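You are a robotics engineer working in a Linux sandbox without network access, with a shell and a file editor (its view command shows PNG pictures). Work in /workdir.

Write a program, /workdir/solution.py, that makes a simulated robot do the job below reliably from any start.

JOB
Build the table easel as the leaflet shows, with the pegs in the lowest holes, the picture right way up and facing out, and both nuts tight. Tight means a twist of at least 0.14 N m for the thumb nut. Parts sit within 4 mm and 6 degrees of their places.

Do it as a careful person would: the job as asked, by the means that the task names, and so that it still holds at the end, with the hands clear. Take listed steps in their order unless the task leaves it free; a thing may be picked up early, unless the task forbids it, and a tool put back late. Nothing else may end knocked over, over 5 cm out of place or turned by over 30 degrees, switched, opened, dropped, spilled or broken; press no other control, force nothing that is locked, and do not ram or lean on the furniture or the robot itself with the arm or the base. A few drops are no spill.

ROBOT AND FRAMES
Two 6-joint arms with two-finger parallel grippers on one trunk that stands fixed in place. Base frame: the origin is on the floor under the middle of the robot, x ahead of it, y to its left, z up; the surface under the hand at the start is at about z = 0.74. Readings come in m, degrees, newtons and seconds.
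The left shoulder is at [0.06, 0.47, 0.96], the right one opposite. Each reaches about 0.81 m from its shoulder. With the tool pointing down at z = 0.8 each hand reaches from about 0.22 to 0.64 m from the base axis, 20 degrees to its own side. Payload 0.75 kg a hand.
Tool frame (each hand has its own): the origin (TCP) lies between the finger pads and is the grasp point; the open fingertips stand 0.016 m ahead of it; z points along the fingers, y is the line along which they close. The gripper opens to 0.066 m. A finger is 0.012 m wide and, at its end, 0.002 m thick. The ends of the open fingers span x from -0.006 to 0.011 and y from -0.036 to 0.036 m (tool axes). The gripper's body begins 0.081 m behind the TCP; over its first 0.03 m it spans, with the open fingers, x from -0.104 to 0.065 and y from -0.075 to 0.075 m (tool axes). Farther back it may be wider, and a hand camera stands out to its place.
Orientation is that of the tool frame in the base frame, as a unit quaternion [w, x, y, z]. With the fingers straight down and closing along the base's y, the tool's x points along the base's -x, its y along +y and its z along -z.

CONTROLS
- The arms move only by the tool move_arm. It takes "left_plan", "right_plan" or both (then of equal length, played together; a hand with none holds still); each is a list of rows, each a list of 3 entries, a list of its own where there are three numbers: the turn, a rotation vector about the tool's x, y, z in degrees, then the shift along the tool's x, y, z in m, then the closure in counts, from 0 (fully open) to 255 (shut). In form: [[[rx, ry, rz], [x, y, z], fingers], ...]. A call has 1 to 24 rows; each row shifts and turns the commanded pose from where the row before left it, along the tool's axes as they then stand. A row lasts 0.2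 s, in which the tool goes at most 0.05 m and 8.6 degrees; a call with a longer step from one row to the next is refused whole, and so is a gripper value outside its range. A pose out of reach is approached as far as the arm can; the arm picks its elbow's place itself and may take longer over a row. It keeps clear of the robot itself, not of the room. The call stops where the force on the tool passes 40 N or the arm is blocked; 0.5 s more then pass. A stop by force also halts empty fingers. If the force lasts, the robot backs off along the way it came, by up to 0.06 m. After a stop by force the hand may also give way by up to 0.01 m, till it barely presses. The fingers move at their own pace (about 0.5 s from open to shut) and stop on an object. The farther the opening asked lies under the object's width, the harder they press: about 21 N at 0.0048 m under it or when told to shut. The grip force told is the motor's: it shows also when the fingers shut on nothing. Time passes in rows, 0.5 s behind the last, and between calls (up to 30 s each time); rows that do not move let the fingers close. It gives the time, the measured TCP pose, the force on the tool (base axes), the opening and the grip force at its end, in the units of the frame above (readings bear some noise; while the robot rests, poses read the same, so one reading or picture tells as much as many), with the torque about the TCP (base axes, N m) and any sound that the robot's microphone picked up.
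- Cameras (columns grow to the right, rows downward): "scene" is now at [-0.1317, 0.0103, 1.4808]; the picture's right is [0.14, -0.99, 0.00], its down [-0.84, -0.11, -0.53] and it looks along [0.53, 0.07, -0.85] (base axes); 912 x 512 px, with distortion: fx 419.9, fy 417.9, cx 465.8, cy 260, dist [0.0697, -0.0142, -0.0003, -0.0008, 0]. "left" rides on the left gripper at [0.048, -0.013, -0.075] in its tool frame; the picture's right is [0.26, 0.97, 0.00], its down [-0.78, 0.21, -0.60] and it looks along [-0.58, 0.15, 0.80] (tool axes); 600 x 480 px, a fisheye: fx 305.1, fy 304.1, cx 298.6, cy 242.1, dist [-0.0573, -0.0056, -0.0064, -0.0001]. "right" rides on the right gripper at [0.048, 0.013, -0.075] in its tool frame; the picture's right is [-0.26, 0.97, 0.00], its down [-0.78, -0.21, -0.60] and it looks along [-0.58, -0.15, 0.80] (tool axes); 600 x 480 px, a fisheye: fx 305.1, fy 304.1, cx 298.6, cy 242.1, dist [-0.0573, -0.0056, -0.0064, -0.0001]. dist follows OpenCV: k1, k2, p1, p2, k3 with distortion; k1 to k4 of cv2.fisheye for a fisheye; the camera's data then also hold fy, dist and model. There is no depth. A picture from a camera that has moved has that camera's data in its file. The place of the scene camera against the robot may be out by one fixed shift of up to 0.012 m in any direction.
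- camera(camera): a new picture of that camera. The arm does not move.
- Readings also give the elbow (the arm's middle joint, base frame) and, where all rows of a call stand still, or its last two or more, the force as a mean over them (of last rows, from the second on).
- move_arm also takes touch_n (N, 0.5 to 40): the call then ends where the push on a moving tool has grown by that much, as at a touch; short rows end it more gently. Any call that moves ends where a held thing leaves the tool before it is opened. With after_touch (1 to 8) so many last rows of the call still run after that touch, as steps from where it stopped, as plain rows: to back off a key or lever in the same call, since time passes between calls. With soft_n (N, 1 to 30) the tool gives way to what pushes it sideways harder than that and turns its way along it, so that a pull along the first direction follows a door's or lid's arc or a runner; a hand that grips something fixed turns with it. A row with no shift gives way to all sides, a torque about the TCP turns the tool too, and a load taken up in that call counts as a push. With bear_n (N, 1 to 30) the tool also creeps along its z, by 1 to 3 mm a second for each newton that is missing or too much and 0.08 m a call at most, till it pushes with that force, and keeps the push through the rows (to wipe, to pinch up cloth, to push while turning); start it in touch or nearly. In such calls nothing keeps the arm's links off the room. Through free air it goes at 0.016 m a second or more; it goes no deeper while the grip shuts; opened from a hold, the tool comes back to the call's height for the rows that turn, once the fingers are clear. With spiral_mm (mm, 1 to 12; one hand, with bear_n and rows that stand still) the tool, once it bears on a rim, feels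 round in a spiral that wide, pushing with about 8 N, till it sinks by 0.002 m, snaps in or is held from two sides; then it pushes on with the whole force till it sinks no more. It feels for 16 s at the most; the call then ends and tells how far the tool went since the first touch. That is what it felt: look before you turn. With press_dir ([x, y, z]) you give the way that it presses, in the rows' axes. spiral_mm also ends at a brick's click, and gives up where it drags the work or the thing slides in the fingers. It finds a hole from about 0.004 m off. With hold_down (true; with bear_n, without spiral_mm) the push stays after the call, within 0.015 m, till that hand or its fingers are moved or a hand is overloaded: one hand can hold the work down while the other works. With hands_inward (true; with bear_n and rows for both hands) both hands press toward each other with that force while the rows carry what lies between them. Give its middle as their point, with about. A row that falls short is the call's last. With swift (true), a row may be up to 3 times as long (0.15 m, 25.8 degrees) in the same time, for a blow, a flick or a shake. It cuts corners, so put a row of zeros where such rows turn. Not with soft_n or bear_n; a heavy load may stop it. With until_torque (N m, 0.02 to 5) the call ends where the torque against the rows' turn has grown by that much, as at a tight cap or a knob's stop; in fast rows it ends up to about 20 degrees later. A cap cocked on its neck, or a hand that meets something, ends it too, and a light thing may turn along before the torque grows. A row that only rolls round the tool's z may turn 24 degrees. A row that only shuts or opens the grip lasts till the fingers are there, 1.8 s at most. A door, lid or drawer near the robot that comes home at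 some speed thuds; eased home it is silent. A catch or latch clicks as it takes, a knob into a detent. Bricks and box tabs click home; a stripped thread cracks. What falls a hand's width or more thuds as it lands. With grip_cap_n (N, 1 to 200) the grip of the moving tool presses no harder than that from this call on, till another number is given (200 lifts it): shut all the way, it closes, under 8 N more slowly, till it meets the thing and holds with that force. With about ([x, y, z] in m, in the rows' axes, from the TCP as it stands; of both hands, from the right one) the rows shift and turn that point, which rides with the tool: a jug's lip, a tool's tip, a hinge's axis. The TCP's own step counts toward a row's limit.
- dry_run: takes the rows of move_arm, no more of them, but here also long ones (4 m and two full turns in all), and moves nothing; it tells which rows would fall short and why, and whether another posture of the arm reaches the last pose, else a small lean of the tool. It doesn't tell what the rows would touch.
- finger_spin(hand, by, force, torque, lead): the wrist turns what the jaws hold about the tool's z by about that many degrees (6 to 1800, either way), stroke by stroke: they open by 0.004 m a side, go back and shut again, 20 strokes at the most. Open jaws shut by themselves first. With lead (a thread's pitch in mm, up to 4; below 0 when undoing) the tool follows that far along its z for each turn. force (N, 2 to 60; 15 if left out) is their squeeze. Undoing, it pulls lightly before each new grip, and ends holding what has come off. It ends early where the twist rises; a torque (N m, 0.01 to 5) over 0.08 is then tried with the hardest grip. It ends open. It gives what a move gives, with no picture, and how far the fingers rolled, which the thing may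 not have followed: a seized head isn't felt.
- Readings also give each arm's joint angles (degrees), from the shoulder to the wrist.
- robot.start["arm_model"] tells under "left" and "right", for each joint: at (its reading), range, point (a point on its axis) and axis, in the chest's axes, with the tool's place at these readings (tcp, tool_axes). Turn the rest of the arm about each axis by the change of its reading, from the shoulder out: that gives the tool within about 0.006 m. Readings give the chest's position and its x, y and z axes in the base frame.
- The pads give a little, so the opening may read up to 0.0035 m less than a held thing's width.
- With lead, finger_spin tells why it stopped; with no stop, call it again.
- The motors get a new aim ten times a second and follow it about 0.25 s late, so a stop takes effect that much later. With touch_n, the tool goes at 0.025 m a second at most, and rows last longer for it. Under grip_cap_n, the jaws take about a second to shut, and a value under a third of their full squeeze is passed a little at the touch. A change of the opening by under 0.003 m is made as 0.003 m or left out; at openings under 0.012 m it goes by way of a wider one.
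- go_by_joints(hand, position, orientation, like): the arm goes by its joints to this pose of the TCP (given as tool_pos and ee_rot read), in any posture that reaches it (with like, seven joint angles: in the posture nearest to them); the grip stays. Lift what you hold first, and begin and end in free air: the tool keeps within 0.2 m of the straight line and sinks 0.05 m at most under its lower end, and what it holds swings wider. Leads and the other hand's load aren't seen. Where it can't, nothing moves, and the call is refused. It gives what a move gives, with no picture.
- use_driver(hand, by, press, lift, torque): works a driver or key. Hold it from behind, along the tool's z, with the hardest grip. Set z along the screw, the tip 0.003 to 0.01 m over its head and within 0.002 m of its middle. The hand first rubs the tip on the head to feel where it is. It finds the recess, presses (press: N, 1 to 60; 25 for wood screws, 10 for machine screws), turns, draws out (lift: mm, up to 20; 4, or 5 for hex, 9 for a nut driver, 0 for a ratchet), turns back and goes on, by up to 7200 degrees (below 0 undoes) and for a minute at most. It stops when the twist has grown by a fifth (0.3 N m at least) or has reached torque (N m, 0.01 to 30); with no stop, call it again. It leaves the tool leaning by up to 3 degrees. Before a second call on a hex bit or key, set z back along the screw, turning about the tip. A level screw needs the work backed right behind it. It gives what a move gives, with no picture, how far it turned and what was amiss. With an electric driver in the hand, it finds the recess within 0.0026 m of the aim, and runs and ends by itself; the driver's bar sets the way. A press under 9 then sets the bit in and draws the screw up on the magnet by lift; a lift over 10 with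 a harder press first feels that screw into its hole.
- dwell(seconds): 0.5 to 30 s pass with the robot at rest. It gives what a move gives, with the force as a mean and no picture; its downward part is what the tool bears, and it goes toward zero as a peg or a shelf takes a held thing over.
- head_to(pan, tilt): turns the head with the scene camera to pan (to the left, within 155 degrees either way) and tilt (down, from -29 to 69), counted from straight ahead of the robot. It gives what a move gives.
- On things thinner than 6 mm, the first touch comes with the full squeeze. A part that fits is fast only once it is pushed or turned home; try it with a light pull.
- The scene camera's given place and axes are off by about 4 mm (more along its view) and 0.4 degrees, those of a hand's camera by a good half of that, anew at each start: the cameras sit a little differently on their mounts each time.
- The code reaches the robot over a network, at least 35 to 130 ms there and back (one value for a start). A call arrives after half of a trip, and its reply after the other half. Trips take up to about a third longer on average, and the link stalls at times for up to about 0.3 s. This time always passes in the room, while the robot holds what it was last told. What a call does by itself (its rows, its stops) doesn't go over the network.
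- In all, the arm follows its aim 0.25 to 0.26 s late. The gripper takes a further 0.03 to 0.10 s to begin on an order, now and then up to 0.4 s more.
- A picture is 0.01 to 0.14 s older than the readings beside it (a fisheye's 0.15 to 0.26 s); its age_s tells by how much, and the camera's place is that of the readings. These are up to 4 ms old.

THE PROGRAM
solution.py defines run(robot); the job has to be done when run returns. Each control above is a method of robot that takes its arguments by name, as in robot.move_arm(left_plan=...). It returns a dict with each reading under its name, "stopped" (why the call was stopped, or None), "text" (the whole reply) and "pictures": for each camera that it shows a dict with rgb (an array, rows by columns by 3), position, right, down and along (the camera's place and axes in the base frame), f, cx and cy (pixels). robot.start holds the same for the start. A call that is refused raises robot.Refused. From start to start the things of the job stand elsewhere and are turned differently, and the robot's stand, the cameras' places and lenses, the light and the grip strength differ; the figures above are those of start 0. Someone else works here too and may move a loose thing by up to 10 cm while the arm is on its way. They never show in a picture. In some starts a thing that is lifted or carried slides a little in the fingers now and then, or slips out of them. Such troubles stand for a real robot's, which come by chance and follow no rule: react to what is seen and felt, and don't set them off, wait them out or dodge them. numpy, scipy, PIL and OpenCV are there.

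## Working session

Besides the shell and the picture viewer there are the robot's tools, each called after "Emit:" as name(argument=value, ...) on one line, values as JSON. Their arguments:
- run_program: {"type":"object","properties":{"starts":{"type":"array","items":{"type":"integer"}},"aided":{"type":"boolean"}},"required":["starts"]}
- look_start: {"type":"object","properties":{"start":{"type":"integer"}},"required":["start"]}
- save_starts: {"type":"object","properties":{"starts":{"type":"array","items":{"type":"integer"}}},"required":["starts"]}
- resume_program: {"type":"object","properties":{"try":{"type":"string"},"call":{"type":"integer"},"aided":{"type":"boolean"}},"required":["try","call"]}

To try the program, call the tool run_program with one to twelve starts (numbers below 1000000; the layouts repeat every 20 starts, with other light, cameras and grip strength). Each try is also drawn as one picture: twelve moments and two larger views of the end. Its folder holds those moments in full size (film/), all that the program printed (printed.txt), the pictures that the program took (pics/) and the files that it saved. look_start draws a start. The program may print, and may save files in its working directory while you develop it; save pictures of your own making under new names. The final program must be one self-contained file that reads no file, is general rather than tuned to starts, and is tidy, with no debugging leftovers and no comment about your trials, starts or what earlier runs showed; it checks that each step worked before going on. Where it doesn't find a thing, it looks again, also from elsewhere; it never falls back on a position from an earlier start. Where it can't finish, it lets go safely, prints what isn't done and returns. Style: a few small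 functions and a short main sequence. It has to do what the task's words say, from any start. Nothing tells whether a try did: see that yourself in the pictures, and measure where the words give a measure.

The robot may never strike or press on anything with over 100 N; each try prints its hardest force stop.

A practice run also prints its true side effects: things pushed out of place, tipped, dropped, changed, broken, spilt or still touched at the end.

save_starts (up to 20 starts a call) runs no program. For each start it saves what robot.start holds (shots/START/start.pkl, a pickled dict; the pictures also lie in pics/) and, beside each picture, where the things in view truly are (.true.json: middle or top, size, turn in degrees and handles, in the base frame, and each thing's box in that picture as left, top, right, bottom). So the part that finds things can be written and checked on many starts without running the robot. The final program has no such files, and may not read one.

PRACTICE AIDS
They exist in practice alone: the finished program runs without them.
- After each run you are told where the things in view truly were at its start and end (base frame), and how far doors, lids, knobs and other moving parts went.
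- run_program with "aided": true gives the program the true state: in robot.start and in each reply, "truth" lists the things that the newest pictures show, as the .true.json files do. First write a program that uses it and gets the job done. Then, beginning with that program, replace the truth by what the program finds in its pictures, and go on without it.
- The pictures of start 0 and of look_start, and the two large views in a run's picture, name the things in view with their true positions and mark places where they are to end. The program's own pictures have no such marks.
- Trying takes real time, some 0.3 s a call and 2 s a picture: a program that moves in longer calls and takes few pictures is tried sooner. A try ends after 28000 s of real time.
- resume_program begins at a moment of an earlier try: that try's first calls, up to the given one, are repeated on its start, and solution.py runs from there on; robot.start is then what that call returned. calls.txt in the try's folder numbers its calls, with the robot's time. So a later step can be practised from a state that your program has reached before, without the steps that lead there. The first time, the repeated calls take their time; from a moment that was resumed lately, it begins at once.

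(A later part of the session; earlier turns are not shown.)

Emit:
run_program(starts=[41,42,43,44,45,47,50,52], aided=true)

```text
start 41: the program ran to its end; ended at 1959 s after 1024 calls; force stops 0; side effects: none; picture: runs/040_start41/film.png
truly, at the start (base frame, m): easel upright middle [0.378, 0.115, 0.769], turned -90.0 degrees; ledge peg middle [0.428, 0.293, 0.777], turned -90.0 degrees; easel upright middle [0.378, 0.165, 0.769], turned -90.0 degrees; ledge peg middle [0.428, 0.237, 0.777], turned -90.0 degrees; canvas ledge middle [0.293, -0.315, 0.761], turned -90.0 degrees; flower canvas middle [0.514, -0.315, 0.812], turned -90.0 degrees; canvas clamp bar middle [0.377, -0.315, 0.762], turned -90.0 degrees; easel head rail middle [0.449, -0.315, 0.764], turned -90.0 degrees; blue dipper pot middle [0.494, 0.347, 0.772], turned -179.0 degrees; thumb nut middle [0.269, 0.249, 0.756], turned 131.0 degrees; thumb nut middle [0.345, 0.314, 0.756], turned -112.0 degrees; easel base middle [0.419, -0.05, 0.776], turned -90.0 degrees; easel work board middle [0.389, -0.05, 0.764], turned -90.0 degrees; easel leaflet middle [0.682, 0.245, 0.873], turned -95.0 degrees; blue tray middle [0.649, -0.235, 0.752], turned -90.0 degrees
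truly, at the end (base frame, m): easel upright middle [0.453, -0.112, 0.898], turned 90.0 degrees; easel upright middle [0.453, 0.008, 0.897], turned 90.0 degrees; ledge peg middle [0.438, -0.113, 0.83], turned -85.0 degrees; canvas ledge middle [0.435, -0.052, 0.85], turned -90.0 degrees; flower canvas middle [0.438, -0.053, 0.918], turned -90.0 degrees; canvas clamp bar middle [0.565, -0.264, 0.752], turned -81.0 degrees; easel head rail middle [0.449, -0.315, 0.764], turned -90.0 degrees; blue dipper pot middle [0.343, -0.054, 0.779], turned -114.0 degrees; thumb nut middle [0.269, 0.249, 0.756], turned 131.0 degrees; thumb nut middle [0.345, 0.314, 0.756], turned -112.0 degrees; painted red t-shirt middle [0.377, -0.666, 0.772], its own corners (two of the hem, then the upper outer ends) [[0.298, -0.67, 0.741], [0.37, -0.662, 0.741], [0.426, -0.764, 0.741], [0.322, -0.589, 0.741]], the middle of its top edge [0.461, -0.688, 0.745], 21% lying open
[70 208s] ===== pot
[88 238s] ===== drop pot
Trouble with the pot: it slipped.
[160 344s] ===== up0
[181 382s] ===== drop up0
[182 383s] !! None
Trouble with an upright: it slipped.
[258 508s] ===== up1
[277 543s] ===== drop up1
Trouble with an upright: it slipped.
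[366 679s] ===== peg0
[449 807s] ===== peg1
[470 844s] ===== drop peg1
Trouble with a peg: it slipped.
[563 1008s] ===== ledge
[583 1056s] ===== drop ledge
Trouble with the ledge: it slipped.
[702 1243s] ===== canvas
[767 1340s] ===== clamp
[786 1380s] ===== drop clamp
[787 1381s] !! None
Trouble with the clamp bar: it slipped.
Trouble with the clamp bar: no grasp serves.
Trouble with the clamp bar: no grasp serves.
Trouble with the clamp bar: no grasp serves.
Trouble with the clamp bar: no grasp serves.
Trouble with the clamp bar: no grasp serves.
Trouble with the clamp bar: no grasp serves.
Trouble with the clamp bar: no grasp serves.
Trouble with the clamp bar: no grasp serves.
Trouble with the clamp bar: no grasp serves.
Trouble with the clamp bar: no grasp serves.
Trouble with the clamp bar: no grasp serves.
Not done: the clamp bar could not be put in
Not done: the clamp bar is not in its place.
Not done: the head rail is not in its place.
Not done: a thumb nut is not in its place.
Not done: a thumb nut is not in its place.
[1024 1959s] done Tue Dec 29 01:26:45 2026

start 42: the program ran to its end; ended at 1528 s after 796 calls; force stops 0; side effects: none; picture: runs/040_start42/film.png
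truly, at the start (base frame, m): easel upright middle [0.328, 0.115, 0.769], turned -90.0 degrees; ledge peg middle [0.378, 0.293, 0.777], turned -90.0 degrees; easel upright middle [0.328, 0.165, 0.769], turned -90.0 degrees; ledge peg middle [0.378, 0.237, 0.777], turned -90.0 degrees; canvas ledge middle [0.243, -0.315, 0.761], turned -90.0 degrees; flower canvas middle [0.464, -0.315, 0.812], turned -90.0 degrees; canvas clamp bar middle [0.327, -0.315, 0.762], turned -90.0 degrees; easel head rail middle [0.399, -0.315, 0.764], turned -90.0 degrees; blue dipper pot middle [0.467, 0.301, 0.772], turned 24.0 degrees; thumb nut middle [0.311, 0.225, 0.756], turned 127.0 degrees; thumb nut middle [0.326, 0.302, 0.756], turned 162.0 degrees; easel base middle [0.369, -0.05, 0.776], turned -90.0 degrees; easel work board middle [0.339, -0.05, 0.764], turned -90.0 degrees; easel leaflet middle [0.63, 0.222, 0.873], turned -94.0 degrees; blue tray middle [0.599, -0.235, 0.752], turned -90.0 degrees
truly, at the end (base frame, m): easel upright middle [0.41, -0.114, 0.897], turned -91.0 degrees; ledge peg middle [0.395, 0.006, 0.83], turned -86.0 degrees; easel upright middle [0.411, 0.006, 0.897], turned -91.0 degrees; ledge peg middle [0.393, -0.114, 0.83], turned -89.0 degrees; canvas ledge middle [0.281, -0.314, 0.773], turned -91.0 degrees; flower canvas middle [0.464, -0.315, 0.812], turned -90.0 degrees; canvas clamp bar middle [0.329, -0.319, 0.762], turned -91.0 degrees; easel head rail middle [0.399, -0.315, 0.764], turned -90.0 degrees; blue dipper pot middle [0.298, -0.053, 0.779], turned -99.0 degrees; thumb nut middle [0.311, 0.225, 0.756], turned 127.0 degrees; thumb nut middle [0.259, 0.313, 0.756], turned 161.0 degrees; painted red t-shirt middle [0.327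, -0.666, 0.772], its own corners (two of the hem, then the upper outer ends) [[0.248, -0.67, 0.741], [0.32, -0.662, 0.741], [0.376, -0.764, 0.741], [0.272, -0.589, 0.741]], the middle of its top edge [0.411, -0.688, 0.745], 21% lying open
[72 204s] ===== pot
[124 269s] ===== up0
[144 304s] ===== drop up0
[145 305s] !! None
Trouble with an upright: it slipped.
[256 485s] ===== up1
[277 526s] ===== drop up1
[278 528s] !! None
Trouble with an upright: it slipped.
[360 670s] ===== peg0
[430 766s] ===== peg1
Trouble with a peg: a thing beside it has been moved.
[549 961s] ===== ledge
[569 1005s] ===== drop ledge
Trouble with the ledge: it slipped.
Trouble with the ledge: no grasp serves.
Trouble with the ledge: no grasp serves.
Trouble with the ledge: no grasp serves.
Trouble with the ledge: no grasp serves.
Trouble with the ledge: no grasp serves.
Trouble with the ledge: no grasp serves.
Trouble with the ledge: no grasp serves.
Trouble with the ledge: no grasp serves.
Trouble with the ledge: no grasp serves.
Trouble with the ledge: no grasp serves.
Trouble with the ledge: no grasp serves.
Not done: the ledge could not be put in
Not done: the ledge is not in its place.
Not done: the canvas is not in its place.
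Not done: the clamp bar is not in its place.
Not done: the head rail is not in its place.
Not done: a thumb nut is not in its place.
Not done: a thumb nut is not in its place.
[796 1528s] done Tue Dec 29 01:18:30 2026

start 43: the program ran to its end; ended at 1785 s after 839 calls; force stops 0; side effects: none; picture: runs/040_start43/film.png
truly, at the start (base frame, m): easel upright middle [0.428, 0.115, 0.769], turned -90.0 degrees; ledge peg middle [0.478, 0.293, 0.777], turned -90.0 degrees; easel upright middle [0.428, 0.165, 0.769], turned -90.0 degrees; ledge peg middle [0.478, 0.237, 0.777], turned -90.0 degrees; canvas ledge middle [0.312, -0.313, 0.761], turned 93.0 degrees; flower canvas middle [0.564, -0.315, 0.812], turned -90.0 degrees; canvas clamp bar middle [0.427, -0.315, 0.762], turned -90.0 degrees; easel head rail middle [0.499, -0.315, 0.764], turned -90.0 degrees; blue dipper pot middle [0.435, 0.367, 0.768], turned -60.0 degrees; thumb nut middle [0.311, 0.259, 0.756], turned 78.0 degrees; thumb nut middle [0.358, 0.36, 0.751], turned 43.0 degrees; easel base middle [0.469, -0.05, 0.776], turned -90.0 degrees; easel work board middle [0.439, -0.05, 0.764], turned -90.0 degrees
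truly, at the end (base frame, m): easel upright middle [0.478, -0.082, 0.897], turned 90.0 degrees; ledge peg middle [0.478, 0.293, 0.777], turned -89.0 degrees; easel upright middle [0.478, 0.037, 0.897], turned 90.0 degrees; ledge peg middle [0.365, 0.097, 0.764], turned -95.0 degrees; canvas ledge middle [0.312, -0.313, 0.761], turned 93.0 degrees; flower canvas middle [0.564, -0.315, 0.812], turned -90.0 degrees; canvas clamp bar middle [0.427, -0.315, 0.762], turned -90.0 degrees; easel head rail middle [0.499, -0.315, 0.764], turned -90.0 degrees; blue dipper pot middle [0.366, -0.023, 0.779], turned -87.0 degrees; thumb nut middle [0.311, 0.259, 0.756], turned 78.0 degrees; thumb nut middle [0.358, 0.36, 0.751], turned 43.0 degrees; painted red t-shirt middle [0.427, -0.666, 0.772], its own corners (two of the hem, then the upper outer ends) [[0.348, -0.67, 0.741], [0.42, -0.662, 0.741], [0.476, -0.764, 0.741], [0.372, -0.589, 0.741]], the middle of its top edge [0.511, -0.688, 0.745], 21% lying open
[122 305s] ===== pot
[172 376s] ===== up0
[194 413s] ===== drop up0
Trouble with an upright: it slipped.
[309 601s] ===== up1
[332 635s] ===== drop up1
[333 636s] !! None
Trouble with an upright: it slipped.
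[428 778s] ===== peg0
[449 825s] ===== drop peg0
[450 826s] !! None
Trouble with a peg: it slipped.
Trouble with a peg: it is not to be found.
Trouble with a peg: it is not to be found.
Trouble with a peg: it is not to be found.
Trouble with a peg: it is not to be found.
Trouble with a peg: it is not to be found.
Trouble with a peg: it is not to be found.
Trouble with a peg: it is not to be found.
Trouble with a peg: it is not to be found.
Trouble with a peg: it is not to be found.
Trouble with a peg: it is not to be found.
Trouble with a peg: it is not to be found.
Not done: a peg could not be put in
Not done: a peg is not in its place.
Not done: a peg is not in its place.
Not done: the ledge is not in its place.
Not done: the canvas is not in its place.
Not done: the clamp bar is not in its place.
Not done: the head rail is not in its place.
Not done: a thumb nut is not in its place.
Not done: a thumb nut is not in its place.
[839 1785s] done Tue Dec 29 01:22:15 2026

start 44: the program ran to its end; ended at 1859 s after 1077 calls; force stops 0; side effects: none; picture: runs/040_start44/film.png
truly, at the start (base frame, m): easel upright middle [0.428, 0.165, 0.769], turned -90.0 degrees; ledge peg middle [0.478, 0.343, 0.777], turned -90.0 degrees; easel upright middle [0.428, 0.215, 0.769], turned -90.0 degrees; ledge peg middle [0.478, 0.287, 0.777], turned -90.0 degrees; canvas ledge middle [0.343, -0.265, 0.761], turned -90.0 degrees; flower canvas middle [0.564, -0.265, 0.812], turned -90.0 degrees; canvas clamp bar middle [0.427, -0.265, 0.762], turned -90.0 degrees; easel head rail middle [0.499, -0.265, 0.764], turned -90.0 degrees; blue dipper pot middle [0.555, 0.362, 0.772], turned 139.0 degrees; thumb nut middle [0.421, 0.281, 0.756], turned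 63.0 degrees; thumb nut middle [0.399, 0.387, 0.756], turned 0.0 degrees; easel base middle [0.469, 0.0, 0.776], turned -90.0 degrees; easel work board middle [0.439, 0.0, 0.764], turned -90.0 degrees; easel leaflet middle [0.744, 0.301, 0.873], turned -84.0 degrees
truly, at the end (base frame, m): easel upright middle [0.515, -0.061, 0.897], turned -88.0 degrees; easel upright middle [0.51, 0.059, 0.897], turned -88.0 degrees; canvas ledge middle [0.494, -0.002, 0.85], turned -88.0 degrees; flower canvas middle [0.496, 0.0, 0.918], turned -88.0 degrees; canvas clamp bar middle [0.517, -0.001, 0.982], turned -88.0 degrees; easel head rail middle [0.531, 0.001, 1.016], turned -89.0 degrees; blue dipper pot middle [0.402, -0.005, 0.779], turned 64.0 degrees; thumb nut middle [0.536, -0.06, 1.036], turned 159.0 degrees; thumb nut middle [0.531, 0.06, 1.035], turned 97.0 degrees; painted red t-shirt middle [0.427, -0.616, 0.772], its own corners (two of the hem, then the upper outer ends) [[0.348, -0.62, 0.741], [0.42, -0.612, 0.741], [0.476, -0.714, 0.741], [0.372, -0.539, 0.741]], the middle of its top edge [0.511, -0.638, 0.745], 21% lying open
[85 243s] ===== pot
[135 309s] ===== up0
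[153 340s] ===== drop up0
[154 341s] !! None
Trouble with an upright: it slipped.
[270 531s] ===== up1
[291 574s] ===== drop up1
Trouble with an upright: it slipped.
[377 730s] ===== peg0
[400 776s] ===== drop peg0
Trouble with a peg: it slipped.
[496 904s] ===== peg1
[558 993s] ===== ledge
[578 1044s] ===== drop ledge
[579 1044s] !! None
Trouble with the ledge: it slipped.
[672 1204s] ===== canvas
[736 1291s] ===== clamp
[794 1378s] ===== rail
Trouble with the head rail: it is not where it was.
[910 1588s] ===== nut0
[987 1712s] ===== nut1
[1008 1750s] ===== drop nut1
[1009 1752s] !! None
Trouble with a thumb nut: it slipped.
Not done: a thumb nut is not in its place.
Not done: a thumb nut is not in its place.
[1077 1858s] done Tue Dec 29 01:29:04 2026

start 45: the program ran to its end; ended at 1686 s after 1063 calls; force stops 0; side effects: none; picture: runs/040_start45/film.png
truly, at the start (base frame, m): easel upright middle [0.478, 0.115, 0.769], turned -90.0 degrees; ledge peg middle [0.528, 0.293, 0.777], turned -90.0 degrees; easel upright middle [0.478, 0.165, 0.769], turned -90.0 degrees; ledge peg middle [0.528, 0.237, 0.777], turned -90.0 degrees; canvas ledge middle [0.393, -0.315, 0.761], turned -90.0 degrees; flower canvas middle [0.614, -0.315, 0.812], turned -90.0 degrees; canvas clamp bar middle [0.477, -0.315, 0.762], turned -90.0 degrees; easel head rail middle [0.549, -0.315, 0.764], turned -90.0 degrees; blue dipper pot middle [0.563, 0.367, 0.768], turned 116.0 degrees; thumb nut middle [0.361, 0.212, 0.756], turned 100.0 degrees; thumb nut middle [0.472, 0.294, 0.756], turned -156.0 degrees; easel base middle [0.519, -0.05, 0.776], turned -90.0 degrees; easel work board middle [0.489, -0.05, 0.764], turned -90.0 degrees
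truly, at the end (base frame, m): easel upright middle [0.534, -0.087, 0.897], turned -93.0 degrees; easel upright middle [0.539, 0.033, 0.897], turned -92.0 degrees; canvas ledge middle [0.519, -0.026, 0.85], turned -92.0 degrees; flower canvas middle [0.521, -0.025, 0.918], turned -92.0 degrees; canvas clamp bar middle [0.541, -0.026, 0.983], turned -92.0 degrees; easel head rail middle [0.555, -0.027, 1.016], turned -91.0 degrees; blue dipper pot middle [0.425, -0.023, 0.779], turned 6.0 degrees; thumb nut middle [0.555, -0.087, 1.029], turned -144.0 degrees; thumb nut middle [0.558, 0.033, 1.036], turned -100.0 degrees; painted red t-shirt middle [0.477, -0.666, 0.772], its own corners (two of the hem, then the upper outer ends) [[0.398, -0.67, 0.741], [0.47, -0.662, 0.741], [0.526, -0.764, 0.741], [0.422, -0.589, 0.741]], the middle of its top edge [0.561, -0.688, 0.745], 21% lying open
[94 234s] ===== pot
[116 272s] ===== drop pot
[117 274s] !! None
Trouble with the pot: it slipped.
[185 372s] ===== up0
[277 508s] ===== up1
[297 544s] ===== drop up1
Trouble with an upright: it slipped.
[380 692s] ===== peg0
[454 795s] ===== peg1
[598 959s] ===== ledge
[620 1006s] ===== drop ledge
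Trouble with the ledge: it slipped.
[710 1152s] ===== canvas
[784 1260s] ===== clamp
[845 1353s] ===== rail
[901 1430s] ===== nut0
[921 1465s] ===== drop nut0
Trouble with a thumb nut: it slipped.
[992 1576s] ===== nut1
Not done: a thumb nut is not in its place.
Not done: a thumb nut is not in its place.
[1063 1686s] done Tue Dec 29 01:27:34 2026

start 47: the program ran to its end; ended at 2031 s after 1164 calls; force stops 0; side effects: none; picture: runs/040_start47/film.png
truly, at the start (base frame, m): easel upright middle [0.478, 0.115, 0.769], turned -90.0 degrees; ledge peg middle [0.528, 0.293, 0.777], turned -90.0 degrees; easel upright middle [0.478, 0.165, 0.769], turned -90.0 degrees; ledge peg middle [0.528, 0.237, 0.777], turned -90.0 degrees; canvas ledge middle [0.393, -0.315, 0.761], turned -90.0 degrees; flower canvas middle [0.614, -0.315, 0.812], turned -90.0 degrees; canvas clamp bar middle [0.477, -0.315, 0.762], turned -90.0 degrees; easel head rail middle [0.557, -0.256, 0.762], turned 76.0 degrees; blue dipper pot middle [0.595, 0.224, 0.772], turned 82.0 degrees; thumb nut middle [0.359, 0.269, 0.756], turned -147.0 degrees; thumb nut middle [0.395, 0.32, 0.756], turned 148.0 degrees; easel base middle [0.519, -0.05, 0.776], turned -90.0 degrees; easel work board middle [0.489, -0.05, 0.764], turned -90.0 degrees
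truly, at the end (base frame, m): easel upright middle [0.526, -0.084, 0.897], turned -90.0 degrees; easel upright middle [0.528, 0.036, 0.897], turned -91.0 degrees; canvas ledge middle [0.509, -0.024, 0.85], turned -90.0 degrees; flower canvas middle [0.511, -0.026, 0.918], turned -91.0 degrees; canvas clamp bar middle [0.531, -0.024, 0.982], turned -91.0 degrees; easel head rail middle [0.546, -0.024, 1.016], turned -91.0 degrees; blue dipper pot middle [0.415, -0.024, 0.779], turned 19.0 degrees; thumb nut middle [0.549, 0.036, 1.036], turned 121.0 degrees; thumb nut middle [0.547, -0.084, 1.036], turned 68.0 degrees; painted red t-shirt middle [0.477, -0.666, 0.772], its own corners (two of the hem, then the upper outer ends) [[0.398, -0.67, 0.741], [0.47, -0.662, 0.741], [0.526, -0.764, 0.741], [0.422, -0.589, 0.741]], the middle of its top edge [0.561, -0.688, 0.745], 21% lying open
[90 228s] ===== pot
[146 308s] ===== up0
[168 345s] ===== drop up0
[169 346s] !! None
Trouble with an upright: it slipped.
[279 528s] ===== up1
[306 568s] ===== drop up1
Trouble with an upright: it slipped.
[380 694s] ===== peg0
[400 728s] ===== drop peg0
Trouble with a peg: it slipped.
[483 846s] ===== peg1
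[556 939s] ===== ledge
[636 1048s] ===== canvas
[703 1143s] ===== clamp
[722 1181s] ===== drop clamp
[723 1182s] !! None
Trouble with the clamp bar: it slipped.
Trouble with the clamp bar: it is not to be found.
[880 1528s] ===== rail
[901 1567s] ===== drop rail
[902 1568s] !! None
Trouble with the head rail: it slipped.
[1024 1798s] ===== nut0
[1106 1932s] ===== nut1
Not done: a thumb nut is not in its place.
Not done: a thumb nut is not in its place.
[1164 2031s] done Tue Dec 29 01:33:38 2026

start 50: the program ran to its end; ended at 3152 s after 1118 calls; force stops 0; side effects: none; picture: runs/040_start50/film.png
truly, at the start (base frame, m): easel upright middle [0.378, 0.215, 0.769], turned -90.0 degrees; ledge peg middle [0.428, 0.393, 0.777], turned -90.0 degrees; easel upright middle [0.378, 0.265, 0.769], turned -90.0 degrees; ledge peg middle [0.428, 0.337, 0.777], turned -90.0 degrees; canvas ledge middle [0.293, -0.215, 0.761], turned -90.0 degrees; flower canvas middle [0.514, -0.215, 0.812], turned -90.0 degrees; canvas clamp bar middle [0.377, -0.215, 0.762], turned -90.0 degrees; easel head rail middle [0.452, -0.168, 0.763], turned 81.0 degrees; blue dipper pot middle [0.519, 0.387, 0.772], turned 41.0 degrees; thumb nut middle [0.258, 0.373, 0.756], turned 131.0 degrees; thumb nut middle [0.317, 0.44, 0.756], turned -170.0 degrees; easel base middle [0.419, 0.05, 0.776], turned -90.0 degrees; easel work board middle [0.389, 0.05, 0.764], turned -90.0 degrees; blue tray middle [0.649, -0.135, 0.752], turned -90.0 degrees; easel leaflet middle [0.694, 0.304, 0.873], turned -87.0 degrees
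truly, at the end (base frame, m): easel upright middle [0.458, -0.012, 0.898], turned 91.0 degrees; easel upright middle [0.456, 0.108, 0.898], turned 91.0 degrees; ledge peg middle [0.443, -0.012, 0.83], turned -85.0 degrees; canvas ledge middle [0.44, 0.047, 0.85], turned -89.0 degrees; flower canvas middle [0.441, 0.047, 0.918], turned -89.0 degrees; canvas clamp bar middle [0.488, -0.184, 0.765], turned -91.0 degrees; easel head rail middle [0.449, -0.167, 0.763], turned 88.0 degrees; blue dipper pot middle [0.346, 0.047, 0.779], turned -78.0 degrees; thumb nut middle [0.258, 0.373, 0.756], turned 131.0 degrees; thumb nut middle [0.317, 0.44, 0.756], turned -170.0 degrees; painted red t-shirt middle [0.377, -0.566, 0.772], its own corners (two of the hem, then the upper outer ends) [[0.298, -0.57, 0.741], [0.37, -0.562, 0.741], [0.426, -0.664, 0.741], [0.322, -0.489, 0.741]], the middle of its top edge [0.461, -0.588, 0.745], 21% lying open; fabric paint middle [0.374, -0.86, 0.831], turned -90.0 degrees; folded painted t-shirt middle [0.395, -0.855, 0.771], turned -89.0 degrees
[67 191s] ===== pot
[116 257s] ===== up0
[138 291s] ===== drop up0
Trouble with an upright: it slipped.
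[215 408s] ===== up1
[278 499s] ===== peg0
[349 596s] ===== peg1
[369 629s] ===== drop peg1
Trouble with a peg: it slipped.
[463 781s] ===== ledge
[486 833s] ===== drop ledge
Trouble with the ledge: it slipped.
[610 1065s] ===== canvas
[630 1106s] ===== drop canvas
[631 1107s] !! None
Trouble with the canvas: it slipped.
[709 1245s] ===== clamp
[730 1284s] ===== drop clamp
[731 1285s] !! None
Trouble with the clamp bar: it slipped.
Trouble with the clamp bar: it is not to be found.
Trouble with the clamp bar: it is not to be found.
Trouble with the clamp bar: it is not to be found.
Trouble with the clamp bar: it is not to be found.
Trouble with the clamp bar: it is not to be found.
Trouble with the clamp bar: it is not to be found.
Trouble with the clamp bar: it is not to be found.
Trouble with the clamp bar: it is not to be found.
Trouble with the clamp bar: it is not to be found.
Trouble with the clamp bar: it is not to be found.
Trouble with the clamp bar: it is not to be found.
Not done: the clamp bar could not be put in
Not done: the clamp bar is not in its place.
Not done: the head rail is not in its place.
Not done: a thumb nut is not in its place.
Not done: a thumb nut is not in its place.
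[1118 3152s] done Tue Dec 29 01:57:17 2026

start 52: the program ran to its end; ended at 835 s after 413 calls; force stops 0; side effects: none; picture: runs/040_start52/film.png
truly, at the start (base frame, m): easel upright middle [0.478, 0.165, 0.769], turned -90.0 degrees; ledge peg middle [0.528, 0.343, 0.777], turned -90.0 degrees; easel upright middle [0.478, 0.215, 0.769], turned -90.0 degrees; ledge peg middle [0.528, 0.287, 0.777], turned -90.0 degrees; canvas ledge middle [0.361, -0.217, 0.761], turned -92.0 degrees; flower canvas middle [0.614, -0.265, 0.812], turned -90.0 degrees; canvas clamp bar middle [0.477, -0.265, 0.762], turned -90.0 degrees; easel head rail middle [0.538, -0.222, 0.764], turned 90.0 degrees; blue dipper pot middle [0.574, 0.393, 0.772], turned -16.0 degrees; thumb nut middle [0.503, 0.261, 0.756], turned 141.0 degrees; thumb nut middle [0.438, 0.317, 0.756], turned 31.0 degrees; easel base middle [0.519, 0.0, 0.776], turned -90.0 degrees; easel work board middle [0.489, 0.0, 0.764], turned -90.0 degrees
truly, at the end (base frame, m): easel upright middle [0.446, 0.129, 0.757], turned -90.0 degrees; ledge peg middle [0.528, 0.343, 0.777], turned -90.0 degrees; easel upright middle [0.478, 0.215, 0.769], turned -90.0 degrees; ledge peg middle [0.528, 0.287, 0.777], turned -90.0 degrees; canvas ledge middle [0.361, -0.217, 0.761], turned -92.0 degrees; flower canvas middle [0.614, -0.265, 0.812], turned -90.0 degrees; canvas clamp bar middle [0.477, -0.265, 0.762], turned -90.0 degrees; easel head rail middle [0.538, -0.222, 0.764], turned 90.0 degrees; blue dipper pot middle [0.44, -0.001, 0.779], turned 12.0 degrees; thumb nut middle [0.503, 0.261, 0.756], turned 141.0 degrees; thumb nut middle [0.438, 0.317, 0.756], turned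 31.0 degrees; painted red t-shirt middle [0.477, -0.616, 0.772], its own corners (two of the hem, then the upper outer ends) [[0.398, -0.62, 0.741], [0.47, -0.612, 0.741], [0.526, -0.714, 0.741], [0.422, -0.539, 0.741]], the middle of its top edge [0.561, -0.638, 0.745], 21% lying open
[71 198s] ===== pot
[88 224s] ===== drop pot
Trouble with the pot: it slipped.
[156 323s] ===== up0
[177 361s] ===== drop up0
Trouble with an upright: it slipped.
Trouble with an upright: no grasp serves.
Trouble with an upright: no grasp serves.
Trouble with an upright: no grasp serves.
Trouble with an upright: no grasp serves.
Trouble with an upright: no grasp serves.
Trouble with an upright: no grasp serves.
Trouble with an upright: no grasp serves.
Trouble with an upright: no grasp serves.
Trouble with an upright: no grasp serves.
Trouble with an upright: no grasp serves.
Trouble with an upright: no grasp serves.
Not done: an upright could not be put in
Not done: an upright is not in its place.
Not done: an upright is not in its place.
Not done: a peg is not in its place.
Not done: a peg is not in its place.
Not done: the ledge is not in its place.
Not done: the canvas is not in its place.
Not done: the clamp bar is not in its place.
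Not done: the head rail is not in its place.
Not done: a thumb nut is not in its place.
Not done: a thumb nut is not in its place.
[413 835s] done Tue Dec 29 01:01:04 2026
```

```bash
cd /workdir; ls; ls src dev | head -150; wc -l src/* solution_033.py
```

```text
dev
layouts.txt
pics
runs
shots
solution.py
solution_033.py
src
src_033
src_ctx10
src_ctx11
src_ctx13
src_ctx7
src_ctx9
start0
v
dev:
base.py
bench
build.py
cal.pkl
cal.py
cal2.pkl
cal2.py
cal3.py
cal_0.5.pkl
cal_1.5.pkl
cal_1.pkl
cal_2.2.pkl
dbg.py
dry.py
e1.py
e10.py
e11.py
e12.py
e13.py
e14.py
e15.py
e16.py
e2.py
e20.py
e21.py
e22.py
e23.py
e3.py
e4.py
e5.py
ed.py
f1.py
f2.py
f3.py
f4.py
f5.py
final.py
g1.py
g2.py
g3.py
hooks.py
k2.pkl
k2.py
k3.py
k4.py
kcal.py
kin.py
l1.py
l2.py
l3.py
lib.py
lk.py
lz.py
m1.py
m2.py
mk.sh
mv.py
o1.txt
o2.txt
p1.py
p2.py
p3.py
p4.py
pegset.py
q.py
q1.py
q2.py
q3.py
re1.py
s1.py
s10.py
s11.py
s12.py
s13.py
s14.py
s2.py
s20.py
s21.py
s22.py
s3.py
s4.py
s5.py
s6.py
s7.py
s8.py
s9.py
sh.py
t1.py
t2.py
tools.py
tr.sh
vis0.py
x1.py
x2.py
x3.py
x4.py
x5.py
x6.py
x7.py
y1.py
y2.py
y3.py
y4.py
z1.py
z10.py
z11.py
z12.py
z13.py
z14.py
z15.py
z16.py
z17.py
z18.py
z19.py
z2.py
z20.py
z21.py
z22.py
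z23.py
z24.py
z25.py
z26.py
z27.py
z28.py
z29.py
z3.py
z30.py
z31.py
z32.py
z33.py
z34.py
z35.py
z36.py
z37.py
z38.py
z4.py
z40.py
z41.py
z42.py
z43.py
z44.py
z45.py
z46.py
z47.py
z48.py
z49.py
z5.py
z6.py
z7.py
   105 src/a_geo.py
    96 src/b_shapes.py
   258 src/c_see.py
   261 src/d_move.py
   111 src/e_world.py
   185 src/f_find.py
   152 src/g_plan.py
   189 src/h_hand.py
   220 src/i_fit.py
   192 src/j_nut.py
   156 src/k_main.py
  1816 solution_033.py
  3741 total
```

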